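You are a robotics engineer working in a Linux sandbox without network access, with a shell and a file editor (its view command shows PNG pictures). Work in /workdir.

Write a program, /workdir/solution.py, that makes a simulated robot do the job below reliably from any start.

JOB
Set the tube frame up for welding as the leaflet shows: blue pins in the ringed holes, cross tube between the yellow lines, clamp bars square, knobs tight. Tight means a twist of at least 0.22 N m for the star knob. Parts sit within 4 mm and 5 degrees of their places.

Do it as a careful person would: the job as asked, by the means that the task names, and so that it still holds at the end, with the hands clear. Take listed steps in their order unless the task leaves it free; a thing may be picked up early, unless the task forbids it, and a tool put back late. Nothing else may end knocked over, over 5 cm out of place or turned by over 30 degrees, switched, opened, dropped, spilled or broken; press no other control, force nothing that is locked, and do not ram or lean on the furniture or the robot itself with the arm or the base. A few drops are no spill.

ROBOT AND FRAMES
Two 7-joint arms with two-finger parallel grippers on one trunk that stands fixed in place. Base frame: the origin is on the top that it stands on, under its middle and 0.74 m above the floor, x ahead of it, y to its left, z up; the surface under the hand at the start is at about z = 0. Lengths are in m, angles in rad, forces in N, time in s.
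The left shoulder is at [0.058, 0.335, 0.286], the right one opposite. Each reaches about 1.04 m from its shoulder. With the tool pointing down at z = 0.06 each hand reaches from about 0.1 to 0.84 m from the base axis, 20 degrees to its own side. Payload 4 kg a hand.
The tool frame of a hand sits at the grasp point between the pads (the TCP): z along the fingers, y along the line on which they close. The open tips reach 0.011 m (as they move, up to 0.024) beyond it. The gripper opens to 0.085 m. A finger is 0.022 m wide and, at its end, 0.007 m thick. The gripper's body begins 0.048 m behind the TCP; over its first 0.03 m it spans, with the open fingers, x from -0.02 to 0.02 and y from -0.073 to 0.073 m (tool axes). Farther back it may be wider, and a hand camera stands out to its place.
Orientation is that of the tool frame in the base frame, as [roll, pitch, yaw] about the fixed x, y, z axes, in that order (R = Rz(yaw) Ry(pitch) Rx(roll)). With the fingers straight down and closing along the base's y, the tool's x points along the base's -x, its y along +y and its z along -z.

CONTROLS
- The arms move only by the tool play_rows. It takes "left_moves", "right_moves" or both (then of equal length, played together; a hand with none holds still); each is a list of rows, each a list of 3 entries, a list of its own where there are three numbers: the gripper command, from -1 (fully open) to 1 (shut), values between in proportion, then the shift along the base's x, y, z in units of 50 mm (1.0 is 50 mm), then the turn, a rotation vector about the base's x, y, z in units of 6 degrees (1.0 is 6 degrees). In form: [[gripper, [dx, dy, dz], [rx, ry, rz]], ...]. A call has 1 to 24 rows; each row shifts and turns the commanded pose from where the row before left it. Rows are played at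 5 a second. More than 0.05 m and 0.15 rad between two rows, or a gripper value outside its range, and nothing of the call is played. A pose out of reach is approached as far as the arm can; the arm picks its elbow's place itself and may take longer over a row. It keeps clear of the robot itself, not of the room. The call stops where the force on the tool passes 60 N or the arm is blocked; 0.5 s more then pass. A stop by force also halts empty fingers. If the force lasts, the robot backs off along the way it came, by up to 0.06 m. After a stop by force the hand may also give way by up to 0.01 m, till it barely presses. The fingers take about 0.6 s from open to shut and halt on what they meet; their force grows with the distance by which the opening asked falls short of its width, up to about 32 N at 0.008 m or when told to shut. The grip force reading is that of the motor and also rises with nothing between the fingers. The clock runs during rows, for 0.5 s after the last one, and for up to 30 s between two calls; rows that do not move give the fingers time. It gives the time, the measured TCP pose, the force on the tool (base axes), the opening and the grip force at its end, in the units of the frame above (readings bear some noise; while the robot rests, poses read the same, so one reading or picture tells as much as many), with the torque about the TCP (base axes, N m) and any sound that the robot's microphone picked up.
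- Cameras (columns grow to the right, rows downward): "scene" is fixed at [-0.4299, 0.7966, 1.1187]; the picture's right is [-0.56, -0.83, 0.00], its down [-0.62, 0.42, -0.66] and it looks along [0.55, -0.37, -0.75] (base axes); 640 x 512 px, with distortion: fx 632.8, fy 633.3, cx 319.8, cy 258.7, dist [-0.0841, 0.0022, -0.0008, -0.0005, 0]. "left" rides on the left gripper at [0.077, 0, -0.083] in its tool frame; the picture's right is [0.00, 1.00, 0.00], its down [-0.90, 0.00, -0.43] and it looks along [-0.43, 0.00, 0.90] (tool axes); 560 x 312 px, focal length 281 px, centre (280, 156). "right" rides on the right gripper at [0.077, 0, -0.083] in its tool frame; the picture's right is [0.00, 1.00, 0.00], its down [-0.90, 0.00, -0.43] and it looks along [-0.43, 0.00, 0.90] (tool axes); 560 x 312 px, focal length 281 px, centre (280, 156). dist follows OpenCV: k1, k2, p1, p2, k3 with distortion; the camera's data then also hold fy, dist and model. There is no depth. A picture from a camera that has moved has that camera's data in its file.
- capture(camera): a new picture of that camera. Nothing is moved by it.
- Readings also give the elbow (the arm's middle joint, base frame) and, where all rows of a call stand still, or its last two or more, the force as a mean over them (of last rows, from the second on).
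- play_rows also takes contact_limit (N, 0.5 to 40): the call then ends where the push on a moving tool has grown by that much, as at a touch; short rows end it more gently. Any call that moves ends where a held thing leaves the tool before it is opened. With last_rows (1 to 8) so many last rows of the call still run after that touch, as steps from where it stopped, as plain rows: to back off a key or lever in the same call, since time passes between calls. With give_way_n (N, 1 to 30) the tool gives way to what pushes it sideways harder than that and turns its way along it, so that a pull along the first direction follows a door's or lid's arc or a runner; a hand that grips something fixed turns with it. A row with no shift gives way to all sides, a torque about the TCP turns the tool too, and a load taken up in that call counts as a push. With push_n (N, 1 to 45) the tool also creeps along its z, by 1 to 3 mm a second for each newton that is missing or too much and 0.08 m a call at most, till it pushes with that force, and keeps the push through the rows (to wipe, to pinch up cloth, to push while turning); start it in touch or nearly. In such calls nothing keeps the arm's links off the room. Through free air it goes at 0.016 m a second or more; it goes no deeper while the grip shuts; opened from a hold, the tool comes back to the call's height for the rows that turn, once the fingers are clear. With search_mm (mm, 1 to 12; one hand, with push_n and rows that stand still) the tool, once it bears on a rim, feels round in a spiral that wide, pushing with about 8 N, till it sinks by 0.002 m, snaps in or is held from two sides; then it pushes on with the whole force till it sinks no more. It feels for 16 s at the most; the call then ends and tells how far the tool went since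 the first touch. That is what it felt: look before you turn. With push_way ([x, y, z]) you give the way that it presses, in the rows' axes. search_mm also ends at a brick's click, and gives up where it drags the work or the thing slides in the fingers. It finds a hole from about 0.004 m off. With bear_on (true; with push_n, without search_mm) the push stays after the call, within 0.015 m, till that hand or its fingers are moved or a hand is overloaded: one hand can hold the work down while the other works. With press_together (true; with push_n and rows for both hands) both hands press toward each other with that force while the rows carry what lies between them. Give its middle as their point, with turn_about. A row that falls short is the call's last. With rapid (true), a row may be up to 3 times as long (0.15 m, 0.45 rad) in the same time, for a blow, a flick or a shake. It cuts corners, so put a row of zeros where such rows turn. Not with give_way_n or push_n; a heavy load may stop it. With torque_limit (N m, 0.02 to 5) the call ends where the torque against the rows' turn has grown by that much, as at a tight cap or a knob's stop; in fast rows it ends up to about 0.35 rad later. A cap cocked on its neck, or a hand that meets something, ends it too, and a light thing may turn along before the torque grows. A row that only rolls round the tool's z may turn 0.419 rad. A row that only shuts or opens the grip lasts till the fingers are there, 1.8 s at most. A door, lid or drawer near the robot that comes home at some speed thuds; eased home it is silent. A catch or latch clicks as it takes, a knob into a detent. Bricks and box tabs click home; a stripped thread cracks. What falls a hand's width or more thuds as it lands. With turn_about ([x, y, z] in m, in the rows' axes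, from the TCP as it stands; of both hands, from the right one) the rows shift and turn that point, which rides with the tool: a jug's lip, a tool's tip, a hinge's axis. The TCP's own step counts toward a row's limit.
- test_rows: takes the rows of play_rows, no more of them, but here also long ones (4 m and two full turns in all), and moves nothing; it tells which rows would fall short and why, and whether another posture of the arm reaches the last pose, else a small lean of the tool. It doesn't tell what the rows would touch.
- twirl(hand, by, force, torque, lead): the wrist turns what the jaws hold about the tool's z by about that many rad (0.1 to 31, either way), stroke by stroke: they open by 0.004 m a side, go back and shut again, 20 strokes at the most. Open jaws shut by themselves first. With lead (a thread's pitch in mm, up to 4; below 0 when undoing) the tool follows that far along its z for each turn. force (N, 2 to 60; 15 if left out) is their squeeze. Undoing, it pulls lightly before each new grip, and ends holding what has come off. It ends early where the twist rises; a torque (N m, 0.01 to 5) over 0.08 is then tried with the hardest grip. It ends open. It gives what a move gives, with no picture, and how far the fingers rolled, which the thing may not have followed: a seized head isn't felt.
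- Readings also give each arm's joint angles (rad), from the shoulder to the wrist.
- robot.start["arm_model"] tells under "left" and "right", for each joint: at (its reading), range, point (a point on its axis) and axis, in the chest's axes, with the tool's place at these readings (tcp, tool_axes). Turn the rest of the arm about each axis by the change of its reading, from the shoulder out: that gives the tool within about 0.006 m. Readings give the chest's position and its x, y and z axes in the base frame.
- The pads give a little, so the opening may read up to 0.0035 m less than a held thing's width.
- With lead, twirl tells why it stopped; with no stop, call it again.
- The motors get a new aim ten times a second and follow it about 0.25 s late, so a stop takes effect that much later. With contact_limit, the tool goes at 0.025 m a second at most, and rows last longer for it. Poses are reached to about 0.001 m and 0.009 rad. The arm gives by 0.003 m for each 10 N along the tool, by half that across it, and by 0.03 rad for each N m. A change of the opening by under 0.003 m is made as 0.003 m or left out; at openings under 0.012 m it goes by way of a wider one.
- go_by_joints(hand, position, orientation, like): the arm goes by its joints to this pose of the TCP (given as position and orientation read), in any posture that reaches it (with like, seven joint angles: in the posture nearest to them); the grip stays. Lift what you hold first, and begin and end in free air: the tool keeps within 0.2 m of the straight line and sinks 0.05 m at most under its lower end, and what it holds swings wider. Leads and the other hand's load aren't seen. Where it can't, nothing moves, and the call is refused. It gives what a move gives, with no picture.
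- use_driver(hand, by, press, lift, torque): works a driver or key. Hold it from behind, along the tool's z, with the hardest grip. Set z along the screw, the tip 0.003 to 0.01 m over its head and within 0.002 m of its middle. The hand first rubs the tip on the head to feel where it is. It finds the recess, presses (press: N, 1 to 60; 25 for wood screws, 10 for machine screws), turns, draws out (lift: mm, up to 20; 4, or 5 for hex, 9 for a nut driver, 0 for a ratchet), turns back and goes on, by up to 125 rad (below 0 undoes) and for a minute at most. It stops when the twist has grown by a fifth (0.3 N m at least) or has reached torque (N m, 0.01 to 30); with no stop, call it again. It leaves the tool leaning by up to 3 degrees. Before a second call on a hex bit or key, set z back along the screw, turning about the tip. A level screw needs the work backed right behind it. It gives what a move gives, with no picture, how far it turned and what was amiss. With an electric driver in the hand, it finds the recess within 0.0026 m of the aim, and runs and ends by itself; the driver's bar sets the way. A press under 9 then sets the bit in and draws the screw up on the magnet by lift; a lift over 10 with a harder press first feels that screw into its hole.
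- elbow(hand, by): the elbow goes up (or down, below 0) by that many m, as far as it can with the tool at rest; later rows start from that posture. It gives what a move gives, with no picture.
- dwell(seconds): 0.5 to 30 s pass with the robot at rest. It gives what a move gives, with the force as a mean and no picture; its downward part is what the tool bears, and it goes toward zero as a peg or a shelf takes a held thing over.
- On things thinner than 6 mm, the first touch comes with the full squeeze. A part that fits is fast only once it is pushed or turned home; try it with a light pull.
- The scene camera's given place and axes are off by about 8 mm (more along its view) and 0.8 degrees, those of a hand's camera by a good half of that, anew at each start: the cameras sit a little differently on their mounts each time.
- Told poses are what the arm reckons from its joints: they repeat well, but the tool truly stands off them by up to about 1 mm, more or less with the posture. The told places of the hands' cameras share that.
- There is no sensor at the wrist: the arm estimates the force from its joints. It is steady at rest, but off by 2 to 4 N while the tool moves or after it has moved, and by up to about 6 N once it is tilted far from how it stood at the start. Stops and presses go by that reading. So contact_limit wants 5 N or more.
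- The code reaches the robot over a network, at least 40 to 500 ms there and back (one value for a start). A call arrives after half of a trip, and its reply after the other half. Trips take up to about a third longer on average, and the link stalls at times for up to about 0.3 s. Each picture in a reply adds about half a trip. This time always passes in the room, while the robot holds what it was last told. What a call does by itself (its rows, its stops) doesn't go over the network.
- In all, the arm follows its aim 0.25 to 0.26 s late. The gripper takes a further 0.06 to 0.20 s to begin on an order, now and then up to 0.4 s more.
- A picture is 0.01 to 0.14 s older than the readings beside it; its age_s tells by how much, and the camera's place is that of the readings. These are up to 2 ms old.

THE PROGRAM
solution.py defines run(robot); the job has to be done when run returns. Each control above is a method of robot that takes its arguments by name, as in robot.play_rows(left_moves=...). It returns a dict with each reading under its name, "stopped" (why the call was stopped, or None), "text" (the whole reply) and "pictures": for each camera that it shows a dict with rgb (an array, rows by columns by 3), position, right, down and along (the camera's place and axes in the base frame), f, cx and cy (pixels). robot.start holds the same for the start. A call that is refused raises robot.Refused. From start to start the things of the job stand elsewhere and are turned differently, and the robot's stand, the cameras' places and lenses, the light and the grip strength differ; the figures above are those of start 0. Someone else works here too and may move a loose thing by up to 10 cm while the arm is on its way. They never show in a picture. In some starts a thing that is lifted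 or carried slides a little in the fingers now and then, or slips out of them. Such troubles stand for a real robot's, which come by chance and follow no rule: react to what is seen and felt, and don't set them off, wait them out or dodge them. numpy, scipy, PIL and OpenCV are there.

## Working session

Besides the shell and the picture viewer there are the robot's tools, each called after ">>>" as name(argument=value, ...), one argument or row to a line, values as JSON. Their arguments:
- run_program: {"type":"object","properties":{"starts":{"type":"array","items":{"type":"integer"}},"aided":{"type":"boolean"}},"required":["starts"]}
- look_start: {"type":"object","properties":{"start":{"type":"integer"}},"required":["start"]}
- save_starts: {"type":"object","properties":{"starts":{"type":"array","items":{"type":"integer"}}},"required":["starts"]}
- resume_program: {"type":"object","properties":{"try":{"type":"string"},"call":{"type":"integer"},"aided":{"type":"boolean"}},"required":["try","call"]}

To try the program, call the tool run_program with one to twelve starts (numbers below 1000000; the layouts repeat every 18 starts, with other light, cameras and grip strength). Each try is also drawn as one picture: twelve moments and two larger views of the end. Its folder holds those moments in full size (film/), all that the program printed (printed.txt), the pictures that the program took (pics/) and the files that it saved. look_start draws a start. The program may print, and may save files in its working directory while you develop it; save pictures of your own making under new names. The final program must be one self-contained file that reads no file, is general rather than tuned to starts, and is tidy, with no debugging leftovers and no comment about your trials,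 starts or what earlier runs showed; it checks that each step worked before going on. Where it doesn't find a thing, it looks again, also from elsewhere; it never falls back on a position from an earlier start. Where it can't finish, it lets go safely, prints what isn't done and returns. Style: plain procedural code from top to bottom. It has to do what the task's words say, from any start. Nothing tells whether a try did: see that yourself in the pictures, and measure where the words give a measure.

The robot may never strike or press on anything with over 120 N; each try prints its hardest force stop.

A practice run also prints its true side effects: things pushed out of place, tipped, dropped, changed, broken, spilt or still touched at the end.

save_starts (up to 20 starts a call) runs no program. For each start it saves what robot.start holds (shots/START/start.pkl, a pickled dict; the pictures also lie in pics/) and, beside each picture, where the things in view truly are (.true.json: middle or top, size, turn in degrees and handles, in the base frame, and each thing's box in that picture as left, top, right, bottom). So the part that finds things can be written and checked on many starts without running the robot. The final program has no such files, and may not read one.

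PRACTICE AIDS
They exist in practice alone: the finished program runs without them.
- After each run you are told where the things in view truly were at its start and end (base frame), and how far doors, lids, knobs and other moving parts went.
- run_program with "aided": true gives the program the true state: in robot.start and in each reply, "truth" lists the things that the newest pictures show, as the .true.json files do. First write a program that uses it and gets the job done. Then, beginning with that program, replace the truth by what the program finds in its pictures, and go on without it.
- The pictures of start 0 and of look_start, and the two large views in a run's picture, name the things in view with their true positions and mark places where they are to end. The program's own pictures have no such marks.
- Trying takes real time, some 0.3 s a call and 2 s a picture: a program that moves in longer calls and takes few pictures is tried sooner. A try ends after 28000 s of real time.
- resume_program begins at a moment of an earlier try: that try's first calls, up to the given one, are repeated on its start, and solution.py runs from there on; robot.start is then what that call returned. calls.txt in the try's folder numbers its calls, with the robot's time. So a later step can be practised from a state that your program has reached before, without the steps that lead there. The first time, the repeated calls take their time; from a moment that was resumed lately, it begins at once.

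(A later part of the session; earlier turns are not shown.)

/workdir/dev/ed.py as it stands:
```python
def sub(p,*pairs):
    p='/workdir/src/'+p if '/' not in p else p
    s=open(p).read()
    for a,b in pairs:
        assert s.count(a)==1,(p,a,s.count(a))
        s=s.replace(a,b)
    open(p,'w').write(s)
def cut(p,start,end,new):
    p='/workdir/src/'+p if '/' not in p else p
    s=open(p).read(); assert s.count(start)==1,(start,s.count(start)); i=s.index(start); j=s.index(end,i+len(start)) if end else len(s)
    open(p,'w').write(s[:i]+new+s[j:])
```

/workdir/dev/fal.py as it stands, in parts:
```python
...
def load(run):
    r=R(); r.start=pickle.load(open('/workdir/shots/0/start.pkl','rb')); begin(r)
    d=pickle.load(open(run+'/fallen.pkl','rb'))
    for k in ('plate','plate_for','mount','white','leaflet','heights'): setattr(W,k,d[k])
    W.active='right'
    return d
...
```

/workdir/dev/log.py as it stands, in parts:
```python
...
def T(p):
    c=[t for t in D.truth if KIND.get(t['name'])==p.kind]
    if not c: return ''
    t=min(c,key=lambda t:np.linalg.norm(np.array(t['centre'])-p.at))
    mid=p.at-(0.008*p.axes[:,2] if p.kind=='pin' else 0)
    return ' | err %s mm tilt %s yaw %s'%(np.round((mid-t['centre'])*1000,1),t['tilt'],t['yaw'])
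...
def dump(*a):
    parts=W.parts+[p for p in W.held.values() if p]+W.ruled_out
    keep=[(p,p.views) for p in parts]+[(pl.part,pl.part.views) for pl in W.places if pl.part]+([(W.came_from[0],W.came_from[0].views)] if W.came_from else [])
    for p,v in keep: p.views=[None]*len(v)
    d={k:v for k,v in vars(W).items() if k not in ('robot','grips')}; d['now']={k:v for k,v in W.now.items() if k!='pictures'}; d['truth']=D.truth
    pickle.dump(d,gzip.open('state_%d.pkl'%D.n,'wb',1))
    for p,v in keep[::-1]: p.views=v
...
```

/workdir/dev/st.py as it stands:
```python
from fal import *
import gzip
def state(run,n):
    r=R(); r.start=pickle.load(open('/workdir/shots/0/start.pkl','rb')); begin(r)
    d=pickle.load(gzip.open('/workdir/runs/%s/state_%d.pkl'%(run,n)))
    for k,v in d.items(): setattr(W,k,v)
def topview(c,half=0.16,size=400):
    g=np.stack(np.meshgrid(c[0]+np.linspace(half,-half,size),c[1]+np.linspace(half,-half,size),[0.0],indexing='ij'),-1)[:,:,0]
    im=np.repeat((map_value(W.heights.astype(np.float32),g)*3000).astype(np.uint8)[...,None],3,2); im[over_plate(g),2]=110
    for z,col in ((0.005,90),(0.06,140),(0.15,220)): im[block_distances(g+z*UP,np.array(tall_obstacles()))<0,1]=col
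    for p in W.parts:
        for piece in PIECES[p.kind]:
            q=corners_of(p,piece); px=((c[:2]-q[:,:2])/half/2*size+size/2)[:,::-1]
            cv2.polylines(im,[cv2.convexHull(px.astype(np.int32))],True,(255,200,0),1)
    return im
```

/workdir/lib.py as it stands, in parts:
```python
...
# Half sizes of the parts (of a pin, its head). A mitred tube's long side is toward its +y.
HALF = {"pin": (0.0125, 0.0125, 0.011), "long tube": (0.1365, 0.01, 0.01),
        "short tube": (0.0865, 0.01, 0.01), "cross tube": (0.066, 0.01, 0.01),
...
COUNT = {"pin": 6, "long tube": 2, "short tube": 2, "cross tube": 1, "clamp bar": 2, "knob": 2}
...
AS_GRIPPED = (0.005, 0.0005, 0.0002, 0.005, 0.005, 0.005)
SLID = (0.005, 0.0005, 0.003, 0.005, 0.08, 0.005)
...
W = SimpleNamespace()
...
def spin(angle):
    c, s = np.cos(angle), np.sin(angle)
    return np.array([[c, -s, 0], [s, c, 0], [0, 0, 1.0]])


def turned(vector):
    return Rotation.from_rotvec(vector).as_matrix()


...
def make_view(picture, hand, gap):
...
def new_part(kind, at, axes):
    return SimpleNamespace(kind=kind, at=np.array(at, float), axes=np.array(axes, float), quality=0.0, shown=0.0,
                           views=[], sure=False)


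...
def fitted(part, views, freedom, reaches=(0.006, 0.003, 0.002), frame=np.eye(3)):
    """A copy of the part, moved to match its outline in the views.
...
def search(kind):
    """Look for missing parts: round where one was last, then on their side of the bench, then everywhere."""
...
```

```bash
cd /workdir && cat > dev/h1.py <<'E'
# collect in-hand cases
from st import *
import re,json
def pics(run):
    fs=sorted(glob.glob(f'/workdir/runs/{run}/pics/*.png'),key=lambda f:(int(f.split('/')[-1].split('_')[0]),f))
    return [f for f in fs if not f.split('/')[-1].startswith('000')]
def cases():
    out=[]
    for f in sorted(glob.glob('/workdir/runs/0*_start*/printed.txt')):
        run=f.split('/')[-2]; txt=open(f).read()
        if 'calibrated' not in txt: continue
        sts=sorted(int(s.split('_')[-1][:-4]) for s in glob.glob(f'/workdir/runs/{run}/state_*.pkl'))
        if not sts: continue
        fs=pics(run); pk=None
        for l in txt.split('\n'):
            m=re.search(r'picked gap (\S+) held \[(.*?)\]',l)
            if m: pk=(float(m.group(1)),np.array(m.group(2).split(),float))
            m=re.search(r'\[(\d+) \d+s p(\d+)\]   in hand \[(.*?)\] turn \[(.*?)\] (NOT SEEN)? ?(.*?) at \[(.*?)\] yaw (\S+) up (\S+).*err \[(.*?)\] mm tilt (\S+)',l)
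            if not m or pk is None: continue
            n,p=int(m.group(1)),int(m.group(2)); err=np.array(m.group(10).split(),float)/1000
            g,pk=pk,None
            if np.abs(err).max()>0.03 or int(m.group(11))>35 or float(m.group(9))<0.9 or p>len(fs): continue
            out.append(dict(run=run,p=p,st=max(s for s in sts if s<=n),f=fs[p-1],gap=g[0],held=g[1],kind=m.group(6).strip(),yaw=np.radians(float(m.group(8))),true=np.array(m.group(7).split(),float)-err,tilt=int(m.group(11))))
    return out
def prepare(c):
    grips=getattr(W,'grips',None)
    if grips is None: state(c['run'],c['st'])
    else:
        for k,v in pickle.load(gzip.open('/workdir/runs/%s/state_%d.pkl'%(c['run'],c['st']))).items(): setattr(W,k,v)
    j=json.load(open(c['f'][:-4]+'.json')); j['rgb']=cv2.imread(c['f'])[...,::-1].copy(); hand='left' if 'left' in c['f'] else 'right'
    v=make_view(j,hand,c['gap']); A=v.tool_axes
    want=A.T@spin(c['yaw']); G=W.grips[c['kind']]
    cand=np.transpose(G.axes,(0,2,1))
    if c['kind']=='pin': k=np.argmax(cand[:,:,2]@want[:,2])
    else: k=np.argmax(np.einsum('nij,ij->n',cand,want))
    part=new_part(c['kind'],v.tool_at+A@c['held'],A@cand[k])
    W.parts=[q for q in W.parts if np.linalg.norm(q.at-part.at)>0.03]
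    return v,part,A
if __name__=='__main__':
    cs=cases(); print(len(cs)); pickle.dump(cs,open('/workdir/dev/inhand.pkl','wb'))
    import collections; print(collections.Counter(c['kind'] for c in cs), collections.Counter(c['run'][:3] for c in cs))
E
cd dev && python3 h1.py
cat > h2.py <<'E'
from h1 import *
cs=pickle.load(open('inhand.pkl','rb'))
def variant(view,part,axes,z1,free,first=AS_GRIPPED,thr=0.003):
    seen = fitted(part, [view], first, frame=axes)
    slid = np.linalg.norm(seen.at - part.at) > thr
    multi=False
    if slid or seen.quality < 0.6:
        multi=True
        shifts = (0, -0.006, 0.006)[:1 if part.kind == "long tube" else 3]
        guesses = [new_part(part.kind, part.at + axes @ (x, 0, z), turned(swung * axes[:, 1]) @ part.axes)
                   for x, z, swung in itertools.product(shifts, (0, z1), (0, -0.2, 0.2))]
        other = max((fitted(guess, [view], free, frame=axes) for guess in guesses), key=quality)
        seen = other if other.quality > max(seen.quality + (0.05 if slid else 0.3), 0.85) else seen
    return (seen if seen.quality>0.6 else part),multi,seen.quality
keep=[]
for c in cs:
    try: v,part,A=prepare(c)
    except Exception as e: print('skip',c['run'],repr(e)[:50]); continue
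    true=(c['true']-part.at)@A*1000
    s0=fitted(part,[v],AS_GRIPPED,frame=A)
    a,m,q=variant(v,part,A,0.006,SLID)
    e=lambda s:np.round((s.at-part.at)@A*1000,1)
    if m or abs(true[2])>2.2 or abs(e(a)[0]-true[0])>2.5:
        b,_,qb=variant(v,part,A,0.0035,(0.005,0.0005,0.001,0.005,0.08,0.005))
        keep.append(c)
        print(c['run'],c['p'],c['kind'],'true',np.round(true,1),'tilt',c['tilt'],'| first',e(s0)[0],'q%.2f'%s0.quality,'| old',e(a)[[0,2]],'q%.2f'%q,'| new',e(b)[[0,2]],'q%.2f'%qb,flush=True)
pickle.dump(keep,open('inhand_odd.pkl','wb'))
E
python3 h2.py
```

```text
564
Counter({'pin': 248, 'long tube': 77, 'short tube': 74, 'knob': 70, 'clamp bar': 59, 'cross tube': 36}) Counter({'035': 178, '041': 153, '025': 127, '020': 75, '031': 31})
020_start66 35 pin true [-0.4  0.5  0.2] tilt 1 | first 0.1 q0.58 | old [0. 0.] q0.58 | new [0. 0.] q0.58
020_start66 79 long tube true [0.5 1.4 0.6] tilt 0 | first -1.1 q0.57 | old [0. 0.] q0.57 | new [0. 0.] q0.57
020_start67 24 pin true [0.3 0.7 1.3] tilt 1 | first 1.4 q0.12 | old [0. 0.] q0.12 | new [0. 0.] q0.12
020_start67 68 short tube true [-0.5  1.2  0.8] tilt 0 | first 1.8 q0.57 | old [0. 0.] q0.57 | new [0. 0.] q0.57
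020_start69 30 pin true [0.  0.7 0.9] tilt 0 | first 0.7 q0.16 | old [0. 0.] q0.16 | new [0. 0.] q0.16
020_start69 35 pin true [-0.4  0.6  8.3] tilt 0 | first 2.6 q0.57 | old [1.3 4.5] q1.00 | new [4.1 0.8] q1.00
020_start69 43 pin true [ 0.1 -0.   0.4] tilt 0 | first 0.3 q0.00 | old [0. 0.] q0.00 | new [0. 0.] q0.00
020_start69 59 pin true [ 0.2  0.4 -0.1] tilt 1 | first 0.2 q0.43 | old [0. 0.] q0.43 | new [0. 0.] q0.43
020_start69 72 long tube true [-1.   0.4  0.7] tilt 1 | first 0.3 q0.41 | old [0. 0.] q0.41 | new [0. 0.] q0.41
020_start69 128 short tube true [-0.3  0.1  1.5] tilt 1 | first 2.2 q0.41 | old [0. 0.] q0.41 | new [0. 0.] q0.41
020_start70 26 pin true [0.1 0.3 0.5] tilt 0 | first 0.9 q0.29 | old [0. 0.] q0.29 | new [0. 0.] q0.29
020_start70 36 pin true [0.4 0.8 3.8] tilt 1 | first 2.0 q0.61 | old [2. 0.] q0.61 | new [2. 0.] q0.61
020_start70 62 pin true [-1.   0.6  1.2] tilt 2 | first -0.3 q0.00 | old [0. 0.] q0.00 | new [0. 0.] q0.00
020_start70 96 short tube true [0.4 0.  2.1] tilt 2 | first -0.0 q0.37 | old [0. 0.] q0.37 | new [0. 0.] q0.37
020_start71 31 pin true [0.5 0.8 1. ] tilt 0 | first 0.3 q0.00 | old [0. 0.] q0.00 | new [0. 0.] q0.00
020_start71 43 pin true [-0.8  1.6 -0.6] tilt 1 | first -0.1 q0.59 | old [0. 0.] q0.59 | new [0. 0.] q0.59
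020_start71 82 pin true [-1.   1.2  1.2] tilt 1 | first -0.4 q0.10 | old [-1.4  4.4] q0.87 | new [0. 0.] q0.10
020_start71 96 long tube true [-1.7 -0.3  2.1] tilt 0 | first 0.3 q0.48 | old [0. 0.] q0.48 | new [0. 0.] q0.48
020_start71 109 short tube true [-1.6  0.2  1.2] tilt 0 | first 1.8 q0.39 | old [0. 0.] q0.39 | new [0. 0.] q0.39
020_start72 64 short tube true [-0.2 -0.3  1.3] tilt 0 | first 2.2 q0.51 | old [0. 0.] q0.51 | new [0. 0.] q0.51
025_start74 36 pin true [-0.5 -0.7  1.1] tilt 1 | first 0.2 q0.00 | old [0. 0.] q0.00 | new [0. 0.] q0.00
025_start74 65 short tube true [-1.5  0.4  2.5] tilt 2 | first -2.2 q0.48 | old [6.4 6.2] q0.96 | new [8.2 3.7] q0.96
025_start74 74 cross tube true [0.1 0.2 1.3] tilt 0 | first -0.9 q0.50 | old [0. 0.] q0.50 | new [0. 0.] q0.50
025_start74 80 cross tube true [-1.3  0.5  0.9] tilt 1 | first -0.1 q0.57 | old [0. 0.] q0.57 | new [0. 0.] q0.57
025_start74 88 clamp bar true [1.2 0.4 5.1] tilt 8 | first 5.2 q0.26 | old [1.3 5. ] q1.00 | new [1.4 4.7] q1.00
025_start74 112 knob true [-1.4 -0.9  0.9] tilt 0 | first 1.1 q0.74 | old [1.1 0. ] q0.74 | new [1.1 0. ] q0.74
025_start75 24 pin true [1.  0.9 0.2] tilt 0 | first 1.1 q0.53 | old [0. 0.] q0.53 | new [0. 0.] q0.53
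025_start75 34 pin true [-0.4  1.   1.3] tilt 1 | first 0.5 q0.00 | old [0. 0.] q0.00 | new [0. 0.] q0.00
025_start75 54 long tube true [-2.3  0.5  2.3] tilt 0 | first -0.4 q0.82 | old [-0.4  0. ] q0.82 | new [-0.4  0. ] q0.82
025_start76 34 pin true [-1.7  1.   1.2] tilt 0 | first -0.2 q0.00 | old [0. 0.] q0.00 | new [0. 0.] q0.00
025_start76 51 short tube true [-0.7  1.   1. ] tilt 0 | first 1.4 q0.54 | old [0.4 5.8] q0.96 | new [3.3 3.5] q0.92
025_start76 64 cross tube true [ -5.3   1.7 -15.9] tilt 15 | first 0.3 q0.46 | old [0. 0.] q0.46 | new [0. 0.] q0.46
025_start76 79 clamp bar true [21.   0.7 13.9] tilt 29 | first 2.8 q0.16 | old [0. 0.] q0.16 | new [0. 0.] q0.16
025_start76 91 clamp bar true [-0.2  0.8  4.6] tilt 3 | first 0.9 q1.00 | old [ 0.9 -0. ] q1.00 | new [ 0.9 -0. ] q1.00
025_start76 120 knob true [ 2.1  2.4 -0.3] tilt 3 | first -0.5 q0.96 | old [-0.5  0.1] q0.96 | new [-0.5  0.1] q0.96
025_start76 137 knob true [ 0.3  2.  -2.9] tilt 3 | first -0.6 q0.84 | old [-0.6 -0. ] q0.84 | new [-0.6 -0. ] q0.84
025_start77 24 pin true [ 0.3 -0.6  1. ] tilt 0 | first 0.1 q0.00 | old [0. 0.] q0.00 | new [0. 0.] q0.00
025_start78 45 pin true [-0.3  0.4  1.4] tilt 1 | first -0.1 q0.00 | old [0. 0.] q0.00 | new [0. 0.] q0.00
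025_start78 95 long tube true [-0.   0.7  3.2] tilt 0 | first 4.2 q0.70 | old [4.2 0. ] q0.70 | new [4.2 0. ] q0.70
025_start79 44 pin true [0.4 0.6 1. ] tilt 1 | first 0.4 q0.00 | old [0. 0.] q0.00 | new [0. 0.] q0.00
025_start79 52 pin true [-0.3  0.   1.1] tilt 0 | first 0.5 q0.29 | old [0. 0.] q0.29 | new [0. 0.] q0.29
025_start80 34 pin true [-0.7  0.7  1.2] tilt 0 | first 0.6 q0.00 | old [0. 0.] q0.00 | new [0. 0.] q0.00
025_start80 151 knob true [1.  1.3 0.7] tilt 0 | first 4.6 q0.73 | old [-1.8  6.2] q0.97 | new [-0.2  3.6] q1.00
025_start81 30 pin true [-0.1  0.8  0.8] tilt 0 | first 0.6 q0.00 | old [0. 0.] q0.00 | new [0. 0.] q0.00
025_start81 45 pin true [0.2 1.1 3.1] tilt 0 | first 2.5 q0.00 | old [0. 0.] q0.00 | new [0. 0.] q0.00
025_start81 106 pin true [ 1.5 -0.6  4.4] tilt 0 | first 2.4 q0.53 | old [0.3 4.4] q1.00 | new [2.7 0.9] q1.00
025_start81 109 pin true [1.4 0.2 0.8] tilt 2 | first 1.0 q0.20 | old [0. 0.] q0.20 | new [0. 0.] q0.20
025_start82 50 short tube true [-1.2  0.8  0.5] tilt 0 | first 1.1 q0.50 | old [0. 0.] q0.50 | new [0. 0.] q0.50
025_start83 29 pin true [-0.4  0.3  0.8] tilt 0 | first 0.4 q0.58 | old [0. 0.] q0.58 | new [0. 0.] q0.58
025_start83 34 pin true [-0.2 -0.1  0. ] tilt 0 | first 0.2 q0.00 | old [0. 0.] q0.00 | new [0. 0.] q0.00
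025_start83 44 pin true [ 1.7  1.4 -4. ] tilt 11 | first -0.6 q0.97 | old [-0.6  0. ] q0.97 | new [-0.6  0. ] q0.97
025_start83 58 pin true [ 2.6  1.4 -5. ] tilt 0 | first -0.7 q0.91 | old [-0.7 -0. ] q0.91 | new [-0.7 -0. ] q0.91
025_start83 72 pin true [ 2.   0.3 -4.1] tilt 1 | first -0.5 q0.39 | old [-5.  8.] q0.87 | new [0. 0.] q0.39
025_start83 89 pin true [ 1.1  0.9 -4.3] tilt 1 | first -1.0 q0.16 | old [0. 0.] q0.16 | new [0. 0.] q0.16
025_start83 134 short tube true [-1.4  0.6  0.7] tilt 0 | first 1.6 q0.58 | old [9.  6.5] q0.93 | new [9.4 3.7] q0.89
025_start83 146 cross tube true [ 2.2  0.9 -5. ] tilt 1 | first 1.5 q0.64 | old [ 1.5 -0. ] q0.64 | new [ 1.5 -0. ] q0.64
031_start110 33 pin true [ 0.  -0.5  0.2] tilt 0 | first -0.3 q0.00 | old [0. 0.] q0.00 | new [0. 0.] q0.00
031_start110 42 long tube true [-0.4 -0.   2.8] tilt 0 | first -0.4 q0.73 | old [-0.4  0. ] q0.73 | new [-0.4  0. ] q0.73
031_start110 56 short tube true [-1.  -0.   0.2] tilt 1 | first -1.0 q0.58 | old [-0.6  6.5] q0.89 | new [1.1 3.7] q0.91
031_start110 59 short tube true [-1.4 -0.4  0.5] tilt 0 | first 1.2 q0.75 | old [1.2 0. ] q0.75 | new [1.2 0. ] q0.75
031_start110 70 clamp bar true [0.8 0.8 5.3] tilt 6 | first 2.9 q0.72 | old [2.9 0. ] q0.72 | new [2.9 0. ] q0.72
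031_start90 47 long tube true [-0.2  0.7  3.5] tilt 0 | first 0.0 q0.69 | old [0. 0.] q0.69 | new [0. 0.] q0.69
031_start90 51 long tube true [1.4 0.4 2.7] tilt 0 | first 0.5 q0.75 | old [0.5 0. ] q0.75 | new [0.5 0. ] q0.75
031_start90 58 short tube true [0.1 0.3 0.3] tilt 0 | first 0.5 q0.55 | old [0. 0.] q0.55 | new [0. 0.] q0.55
031_start90 61 short tube true [-0.3  0.6  0.4] tilt 1 | first 2.1 q0.38 | old [0. 0.] q0.38 | new [0. 0.] q0.38
031_start90 81 clamp bar true [0.1 0.8 2.5] tilt 1 | first 0.2 q0.55 | old [0.2 2.9] q0.94 | new [0.2 3.3] q0.94
035_start110 60 cross tube true [-1.   0.3  5.2] tilt 7 | first -0.8 q1.00 | old [-0.8  0. ] q1.00 | new [-0.8  0. ] q1.00
035_start111 27 pin true [-0.  -0.7  0.7] tilt 0 | first 0.2 q0.00 | old [0. 0.] q0.00 | new [0. 0.] q0.00
035_start111 39 pin true [ 1.6  1.2 -0.2] tilt 0 | first -0.0 q0.38 | old [0. 0.] q0.38 | new [0. 0.] q0.38
035_start111 42 long tube true [-1.4  0.9  1.5] tilt 0 | first 2.0 q0.95 | old [2. 0.] q0.95 | new [2. 0.] q0.95
035_start111 49 long tube true [-1.4  0.2  0.7] tilt 0 | first 1.6 q0.79 | old [1.6 0. ] q0.79 | new [1.6 0. ] q0.79
035_start111 59 short tube true [-0.9 -0.1  0.3] tilt 0 | first 0.2 q0.29 | old [0. 0.] q0.29 | new [0. 0.] q0.29
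035_start112 32 pin true [0.  0.1 0.5] tilt 0 | first 0.3 q0.42 | old [0. 0.] q0.42 | new [0. 0.] q0.42
035_start112 41 pin true [ 0.7 -0.2 -0.1] tilt 0 | first -0.3 q0.00 | old [0. 0.] q0.00 | new [0. 0.] q0.00
035_start112 52 short tube true [-0.9 -0.5  0.2] tilt 0 | first -1.2 q0.54 | old [5.5 5.6] q0.95 | new [6.6 3.5] q0.99
035_start113 24 pin true [-1.4  0.1  0.7] tilt 1 | first -0.5 q0.16 | old [0. 0.] q0.16 | new [0. 0.] q0.16
035_start114 32 pin true [1.5 1.1 0.1] tilt 1 | first 1.0 q0.00 | old [0. 0.] q0.00 | new [0. 0.] q0.00
035_start115 38 pin true [0.3 0.7 0.4] tilt 0 | first 0.3 q0.00 | old [0. 0.] q0.00 | new [0. 0.] q0.00
035_start115 75 clamp bar true [1.5 1.1 3.3] tilt 2 | first 4.0 q0.72 | old [3.1 1.3] q1.00 | new [3.8 0.4] q1.00
035_start116 27 pin true [0.  1.  5.3] tilt 0 | first 5.7 q0.62 | old [1.2 4.5] q1.00 | new [5.  0.5] q1.00
035_start116 36 pin true [-0.2  0.1  0.1] tilt 0 | first 0.3 q0.38 | old [0. 0.] q0.38 | new [0. 0.] q0.38
035_start116 39 pin true [ 0.2 -0.1  0.4] tilt 1 | first 0.6 q0.23 | old [0. 0.] q0.23 | new [0. 0.] q0.23
035_start117 45 long tube true [-3.6 -0.1  1.2] tilt 0 | first -0.5 q0.57 | old [0. 0.] q0.57 | new [0. 0.] q0.57
035_start117 57 short tube true [-1.1  0.3  0.7] tilt 1 | first 2.5 q0.76 | old [2.5 0. ] q0.76 | new [2.5 0. ] q0.76
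035_start117 76 knob true [-1.5  1.4  0.5] tilt 0 | first 1.4 q0.68 | old [1.4 0. ] q0.68 | new [1.4 0. ] q0.68
035_start74 69 short tube true [-1.5  0.4  3.7] tilt 4 | first -1.2 q0.83 | old [-1.2  0. ] q0.83 | new [-1.2  0. ] q0.83
035_start90 43 pin true [ 0.7  1.8 -0. ] tilt 0 | first 0.8 q0.00 | old [0. 0.] q0.00 | new [0. 0.] q0.00
035_start90 65 short tube true [0.1 0.6 0.9] tilt 1 | first 1.4 q0.37 | old [0. 0.] q0.37 | new [0. 0.] q0.37
035_start91 24 pin true [-0.7 -0.3  1. ] tilt 1 | first 0.3 q0.00 | old [0. 0.] q0.00 | new [0. 0.] q0.00
041_start101 24 pin true [ 2.   0.7 -3.3] tilt 0 | first -0.2 q0.00 | old [0. 0.] q0.00 | new [0. 0.] q0.00
041_start101 27 pin true [ 1.3  0.9 -3.1] tilt 0 | first -0.7 q0.00 | old [0. 0.] q0.00 | new [0. 0.] q0.00
041_start101 42 long tube true [ 3.  -0.1 -4. ] tilt 0 | first -1.2 q0.72 | old [-1.2 -0. ] q0.72 | new [-1.2 -0. ] q0.72
041_start101 49 long tube true [ 3.2  0.2 -3.9] tilt 1 | first -1.2 q0.91 | old [-1.2 -0. ] q0.91 | new [-1.2 -0. ] q0.91
041_start101 64 short tube true [ 2.1  0.6 -3.4] tilt 0 | first 0.5 q0.57 | old [0. 0.] q0.57 | new [0. 0.] q0.57
041_start101 70 short tube true [ 1.2  0.5 -2.8] tilt 0 | first -0.6 q0.47 | old [0. 0.] q0.47 | new [0. 0.] q0.47
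041_start101 73 cross tube true [ 1.1  0.8 -2.8] tilt 1 | first -0.4 q0.38 | old [-3.4  4.7] q0.86 | new [-2.6  3.4] q0.86
041_start101 81 clamp bar true [ 2.2  0.9 -3.6] tilt 0 | first 2.1 q0.71 | old [ 2.1 -0. ] q0.71 | new [ 2.1 -0. ] q0.71
041_start102 29 pin true [-0.5  0.4  0.7] tilt 0 | first 0.4 q0.27 | old [0. 0.] q0.27 | new [0. 0.] q0.27
041_start103 31 pin true [-0.5  1.   1.2] tilt 0 | first 0.1 q0.42 | old [0. 0.] q0.42 | new [0. 0.] q0.42
041_start103 56 pin true [0.  0.5 0.6] tilt 0 | first 0.6 q0.32 | old [0. 0.] q0.32 | new [0. 0.] q0.32
041_start103 78 clamp bar true [-0.2  0.2  4. ] tilt 0 | first -0.5 q0.71 | old [-0.5  0. ] q0.71 | new [-0.5  0. ] q0.71
041_start103 89 knob true [1.9 1.6 3.5] tilt 1 | first 2.4 q0.56 | old [-1.   5.2] q0.93 | new [-0.3  4.3] q0.94
041_start104 23 pin true [0.  0.  1.3] tilt 0 | first 0.6 q0.17 | old [0. 0.] q0.17 | new [0. 0.] q0.17
041_start104 29 pin true [ 1.4  1.  -4. ] tilt 1 | first -1.6 q1.00 | old [-1.6 -0. ] q1.00 | new [-1.6 -0. ] q1.00
041_start104 32 pin true [ 2.2  0.5 -4. ] tilt 0 | first -1.1 q0.94 | old [-1.1 -0. ] q0.94 | new [-1.1 -0. ] q0.94
041_start104 38 pin true [ 2.   0.2 -2.4] tilt 0 | first 0.6 q0.71 | old [ 0.6 -0. ] q0.71 | new [ 0.6 -0. ] q0.71
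041_start104 41 pin true [ 2.5  1.1 -3.8] tilt 0 | first -0.8 q0.03 | old [0. 0.] q0.03 | new [0. 0.] q0.03
041_start104 55 short tube true [1.  0.1 3.2] tilt 4 | first -0.8 q0.47 | old [2.9 1.8] q0.86 | new [1.5 3.6] q0.86
041_start104 58 short tube true [-0.8  0.   0.5] tilt 1 | first 2.0 q0.63 | old [2. 0.] q0.63 | new [2. 0.] q0.63
041_start104 72 clamp bar true [ 1.   1.  -3.7] tilt 0 | first 1.1 q0.50 | old [ 1.1 -3.5] q1.00 | new [0. 0.] q0.50
041_start104 77 knob true [ 0.7  1.9 -3.7] tilt 1 | first -0.9 q0.83 | old [-0.9 -0. ] q0.83 | new [-0.9 -0. ] q0.83
041_start104 80 knob true [ 0.9  0.2 -4.1] tilt 1 | first -0.8 q0.86 | old [-0.8 -0. ] q0.86 | new [-0.8 -0. ] q0.86
041_start105 38 pin true [-0.5  1.1 -0.1] tilt 0 | first -0.3 q0.06 | old [0. 0.] q0.06 | new [0. 0.] q0.06
041_start106 26 pin true [0.5 0.1 0.6] tilt 1 | first 0.9 q0.37 | old [0. 0.] q0.37 | new [0. 0.] q0.37
041_start106 41 pin true [0.9 0.4 0.1] tilt 1 | first 0.1 q0.09 | old [0. 0.] q0.09 | new [0. 0.] q0.09
041_start106 61 short tube true [-1.7 -0.7  0.9] tilt 1 | first 1.6 q0.78 | old [1.6 0. ] q0.78 | new [1.6 0. ] q0.78
041_start107 42 long tube true [-0.2 -0.2  3.4] tilt 0 | first 1.1 q0.71 | old [1.1 0. ] q0.71 | new [1.1 0. ] q0.71
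041_start107 57 short tube true [-1.2  0.6  0.6] tilt 1 | first -0.1 q0.58 | old [2.7 5. ] q0.93 | new [0. 0.] q0.58
041_start107 60 short tube true [-0.8 -0.   1. ] tilt 0 | first 2.2 q0.36 | old [0. 0.] q0.36 | new [0. 0.] q0.36
041_start107 71 clamp bar true [-0.3  0.7  3.3] tilt 4 | first -0.8 q0.67 | old [-0.8  0. ] q0.67 | new [-0.8  0. ] q0.67
041_start112 32 pin true [-0.8  0.5  0.9] tilt 0 | first 0.3 q0.00 | old [0. 0.] q0.00 | new [0. 0.] q0.00
041_start112 41 pin true [0.2 0.2 1.1] tilt 0 | first -0.2 q0.00 | old [0. 0.] q0.00 | new [0. 0.] q0.00
041_start116 27 pin true [0.5 0.4 2.9] tilt 0 | first 1.6 q0.89 | old [1.6 0. ] q0.89 | new [1.6 0. ] q0.89
041_start116 36 pin true [ 2.  -0.1  3.1] tilt 1 | first 1.6 q0.29 | old [0.8 3.5] q0.90 | new [0.6 3.8] q0.90
041_start116 39 pin true [0.3 0.9 0.9] tilt 0 | first 0.1 q0.13 | old [0. 0.] q0.13 | new [0. 0.] q0.13
041_start116 61 cross tube true [-0.2  0.9  0.9] tilt 0 | first -0.0 q0.50 | old [0. 0.] q0.50 | new [-2.5  3.3] q0.94
041_start90 65 short tube true [0.2 0.6 0.5] tilt 0 | first 2.1 q0.45 | old [0. 0.] q0.45 | new [0. 0.] q0.45
```

```bash
cd /workdir/dev && python3 - <<'E'
from ed import sub
s=open('h1.py').read()
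s=s.replace("fs=pics(run); pk=None","fs=pics(run); pk=None; J={int(l.split()[0]):[np.array(eval(x)) for x in re.findall(r'\\[.*?\\]',l)] for l in open(f'/workdir/runs/{run}/joints.txt')}")
s=s.replace("out.append(dict(run=run,","out.append(dict(pos=J[max(k for k in J if k<=n)][1 if 'left' in fs[p-1] else 3],est=np.array(m.group(3).split(),float),run=run,")
s=s.replace("v.tool_at+A@c['held']","c['pos']+A@c['held']")
open('h1.py','w').write(s)
E
python3 h1.py
cat > h3.py <<'E'
from h1 import *
cs=pickle.load(open('inhand.pkl','rb'))
def old(view,part,axes):
    seen = fitted(part, [view], AS_GRIPPED, frame=axes)
    slid = np.linalg.norm(seen.at - part.at) > 0.003
    if slid or seen.quality < 0.6:
        shifts = (0, -0.006, 0.006)[:1 if part.kind == "long tube" else 3]
        guesses = [new_part(part.kind, part.at + axes @ (x, 0, z), turned(swung * axes[:, 1]) @ part.axes)
                   for x, z, swung in itertools.product(shifts, (0, 0.006), (0, -0.2, 0.2))]
        other = max((fitted(guess, [view], SLID, frame=axes) for guess in guesses), key=quality)
        seen = other if other.quality > max(seen.quality + (0.05 if slid else 0.3), 0.85) else seen
    return seen if seen.quality>0.6 else part
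def none(view,part,axes): return part
def single(free):
    def f(view,part,axes):
        seen = fitted(part, [view], free, frame=axes)
        return seen if seen.quality>0.6 else part
    return f
V={'none':none,'old':old,
 'a':single((0.0005,0.0005,0.001,0.005,0.02,0.005)),
 'b':single((0.0002,0.0005,0.0006,0.005,0.01,0.005)),
 'c':single((0.0005,0.0005,0.002,0.005,0.05,0.005)),
 'd':single((0.001,0.0005,0.001,0.005,0.02,0.005)),
 'e':single((0.0003,0.0005,0.0003,0.005,0.005,0.005)),
}
res=[]
for c in cs:
    v,part,A=prepare(c); true=(c['true']-part.at)@A*1000
    r={'true':true,'c':c}
    for k,f in V.items():
        s=f(v,part,A); r[k]=np.append((s.at-part.at)@A*1000,[np.degrees(Rotation.from_matrix(s.axes@part.axes.T).as_rotvec()@A[:,1]),s.quality])
    res.append(r)
pickle.dump(res,open('h3.pkl','wb'))
for kind in COUNT:
    R_=[r for r in res if r['c']['kind']==kind and np.abs(r['true']).max()<10]
    print(kind,len(R_),'true mean',np.round(np.mean([r['true'] for r in R_],0),1),'sd',np.round(np.std([r['true'] for r in R_],0),1))
    for k in V:
        e=np.array([r[k][:3]-r['true'] for r in R_])
        print('   %-5s mean'%k,np.round(e.mean(0),1),'sd',np.round(e.std(0),2),'n|x|>2.5: %d n|z|>2.5: %d'%(np.sum(abs(e[:,0])>2.5),np.sum(abs(e[:,2])>2.5)),'max',np.round(abs(e).max(0),1),'used %.2f'%np.mean([r[k][4]>0.6 for r in R_]))
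E
python3 h3.py
```

```text
564
Counter({'pin': 248, 'long tube': 77, 'short tube': 74, 'knob': 70, 'clamp bar': 59, 'cross tube': 36}) Counter({'035': 178, '041': 153, '025': 127, '020': 75, '031': 31})Traceback (most recent call last):
  File "/workdir/dev/h3.py", line 35, in <module>
    R_=[r for r in res if r['c']['kind']==kind and np.abs(r['true']).max()<10]
                          ~~~~~~^^^^^^^^
IndexError: only integers, slices (`:`), ellipsis (`...`), numpy.newaxis (`None`) and integer or boolean arrays are valid indices
```

```bash
cd /workdir/dev && sed -i "s/r={'true':true,'c':c}/r={'true':true,'case':c}/; s/r\['c'\]\['kind'\]/r['case']['kind']/" h3.py && python3 h3.py
```

```text
pin 248 true mean [0.2 0.  0.1] sd [0.6 0.5 0.8]
   none  mean [-0.2 -0.  -0.1] sd [0.63 0.49 0.79] n|x|>2.5: 0 n|z|>2.5: 4 max [2.4 1.6 7.9] used 0.00
   old   mean [-0.   0.1 -0. ] sd [0.62 0.48 0.59] n|x|>2.5: 0 n|z|>2.5: 3 max [1.9 1.3 4.1] used 0.80
   a     mean [-0.2  0.   0.2] sd [0.59 0.48 0.76] n|x|>2.5: 0 n|z|>2.5: 1 max [2.4 1.3 7.9] used 0.79
   b     mean [-0.2  0.   0.1] sd [0.62 0.48 0.83] n|x|>2.5: 0 n|z|>2.5: 4 max [2.4 1.3 7.9] used 0.77
   c     mean [-0.2  0.1  0.3] sd [0.61 0.48 0.66] n|x|>2.5: 0 n|z|>2.5: 2 max [2.4 1.3 2.9] used 0.79
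   d     mean [-0.2  0.1  0.2] sd [0.58 0.48 0.76] n|x|>2.5: 0 n|z|>2.5: 2 max [2.4 1.3 7.9] used 0.79
   e     mean [-0.1  0.  -0.1] sd [0.6  0.48 0.79] n|x|>2.5: 0 n|z|>2.5: 4 max [2.4 1.3 7.9] used 0.77
long tube 77 true mean [ 0.1 -0.1  0.1] sd [1.  0.5 0.7]
   none  mean [-0.1  0.1 -0.1] sd [0.96 0.49 0.73] n|x|>2.5: 1 n|z|>2.5: 2 max [3.6 1.3 2.7] used 0.00
   old   mean [ 0.1  0.1 -0.1] sd [1.11 0.51 0.73] n|x|>2.5: 3 n|z|>2.5: 2 max [3.6 1.4 2.7] used 0.97
   a     mean [-0.1  0.1 -0.1] sd [0.95 0.5  0.66] n|x|>2.5: 1 n|z|>2.5: 0 max [3.6 1.4 2.5] used 0.97
   b     mean [-0.1  0.1 -0.1] sd [0.96 0.5  0.71] n|x|>2.5: 1 n|z|>2.5: 2 max [3.6 1.4 2.6] used 0.97
   c     mean [-0.1  0.1  0. ] sd [0.95 0.5  0.61] n|x|>2.5: 1 n|z|>2.5: 0 max [3.6 1.4 2.2] used 0.99
   d     mean [-0.1  0.1 -0.1] sd [0.95 0.5  0.67] n|x|>2.5: 1 n|z|>2.5: 0 max [3.6 1.4 2.5] used 0.97
   e     mean [-0.1  0.1 -0.1] sd [0.96 0.5  0.73] n|x|>2.5: 1 n|z|>2.5: 2 max [3.6 1.4 2.7] used 0.97
short tube 74 true mean [-0.3 -0.   0.1] sd [0.6 0.4 0.7]
   none  mean [ 0.3  0.  -0.1] sd [0.6  0.44 0.65] n|x|>2.5: 0 n|z|>2.5: 2 max [1.5 1.1 2.7] used 0.00
   old   mean [0.8 0.1 0.1] sd [1.44 0.44 1.18] n|x|>2.5: 3 n|z|>2.5: 4 max [10.   1.1  6.7] used 0.81
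   a     mean [0.4 0.1 0. ] sd [0.59 0.46 0.75] n|x|>2.5: 0 n|z|>2.5: 2 max [1.6 1.1 3.1] used 0.81
   b     mean [ 0.3  0.1 -0. ] sd [0.6  0.48 0.68] n|x|>2.5: 0 n|z|>2.5: 2 max [1.6 1.2 2.7] used 0.72
   c     mean [0.3 0.1 0.2] sd [0.58 0.45 0.8 ] n|x|>2.5: 0 n|z|>2.5: 1 max [1.6 1.1 3.3] used 0.81
   d     mean [0.5 0.1 0. ] sd [0.58 0.46 0.67] n|x|>2.5: 0 n|z|>2.5: 1 max [1.8 1.1 3. ] used 0.80
   e     mean [ 0.3  0.1 -0.1] sd [0.6  0.49 0.66] n|x|>2.5: 0 n|z|>2.5: 2 max [1.6 1.2 2.7] used 0.69
cross tube 35 true mean [-0.1 -0.1  0.1] sd [0.7 0.4 0.8]
   none  mean [ 0.1  0.1 -0.1] sd [0.72 0.39 0.82] n|x|>2.5: 0 n|z|>2.5: 1 max [2.  0.9 4.3] used 0.00
   old   mean [ 0.2  0.1 -0.1] sd [1.18 0.36 0.86] n|x|>2.5: 1 n|z|>2.5: 1 max [6.  0.9 4.3] used 0.97
   a     mean [ 0.2  0.1 -0. ] sd [0.56 0.37 0.95] n|x|>2.5: 0 n|z|>2.5: 1 max [1.4 0.9 4.7] used 0.94
   b     mean [ 0.1  0.1 -0.1] sd [0.69 0.38 0.87] n|x|>2.5: 0 n|z|>2.5: 1 max [1.9 0.9 4.5] used 0.83
   c     mean [0.1 0.1 0.2] sd [0.64 0.35 1.2 ] n|x|>2.5: 0 n|z|>2.5: 1 max [1.7 0.9 5.4] used 0.97
   d     mean [ 0.3  0.1 -0.1] sd [0.5  0.37 0.87] n|x|>2.5: 0 n|z|>2.5: 1 max [1.1 0.9 4.5] used 0.94
   e     mean [ 0.2  0.1 -0.1] sd [0.67 0.38 0.83] n|x|>2.5: 0 n|z|>2.5: 1 max [1.8 0.9 4.4] used 0.80
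clamp bar 58 true mean [-0.1  0.   0.4] sd [0.6 0.4 1.2]
   none  mean [ 0.1 -0.  -0.4] sd [0.58 0.41 1.21] n|x|>2.5: 0 n|z|>2.5: 6 max [1.4 1.  4.9] used 0.00
   old   mean [ 0.   0.1 -0.3] sd [0.61 0.38 1.06] n|x|>2.5: 0 n|z|>2.5: 4 max [2.  0.9 4.9] used 1.00
   a     mean [ 0.   0.1 -0.5] sd [0.52 0.38 1.04] n|x|>2.5: 0 n|z|>2.5: 4 max [1.4 0.9 4.9] used 0.98
   b     mean [ 0.1  0.1 -0.5] sd [0.57 0.38 1.15] n|x|>2.5: 0 n|z|>2.5: 6 max [1.4 0.9 4.9] used 0.95
   c     mean [ 0.1  0.1 -0.4] sd [0.52 0.38 0.79] n|x|>2.5: 0 n|z|>2.5: 2 max [1.4 0.9 4.1] used 0.98
   d     mean [ 0.1  0.1 -0.5] sd [0.54 0.38 1.04] n|x|>2.5: 0 n|z|>2.5: 4 max [1.4 0.9 4.8] used 0.98
   e     mean [ 0.   0.1 -0.5] sd [0.55 0.38 1.19] n|x|>2.5: 0 n|z|>2.5: 6 max [1.4 0.9 4.9] used 0.95
knob 70 true mean [ 0.1  0.1 -0.1] sd [1.2 1.  0.8]
   none  mean [-0.1 -0.1  0.1] sd [1.24 1.03 0.77] n|x|>2.5: 0 n|z|>2.5: 2 max [2.5 2.2 3.4] used 0.00
   old   mean [-0.1 -0.1  0.3] sd [1.28 0.99 0.83] n|x|>2.5: 2 n|z|>2.5: 2 max [5.4 2.  4.5] used 1.00
   a     mean [-0.2 -0.1  0.5] sd [1.2  0.99 0.78] n|x|>2.5: 1 n|z|>2.5: 1 max [2.8 2.  3.4] used 0.97
   b     mean [-0.1 -0.1  0.3] sd [1.22 0.99 0.74] n|x|>2.5: 0 n|z|>2.5: 1 max [2.4 2.  3.4] used 0.97
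   c     mean [-0.2 -0.   0.8] sd [1.22 1.   0.7 ] n|x|>2.5: 2 n|z|>2.5: 0 max [2.7 2.  2.4] used 1.00
   d     mean [-0.3 -0.1  0.6] sd [1.14 0.99 0.69] n|x|>2.5: 1 n|z|>2.5: 0 max [3.2 2.  2.4] used 0.99
   e     mean [-0.1 -0.   0.2] sd [1.2  0.99 0.74] n|x|>2.5: 1 n|z|>2.5: 2 max [2.6 2.  3.4] used 0.97
```

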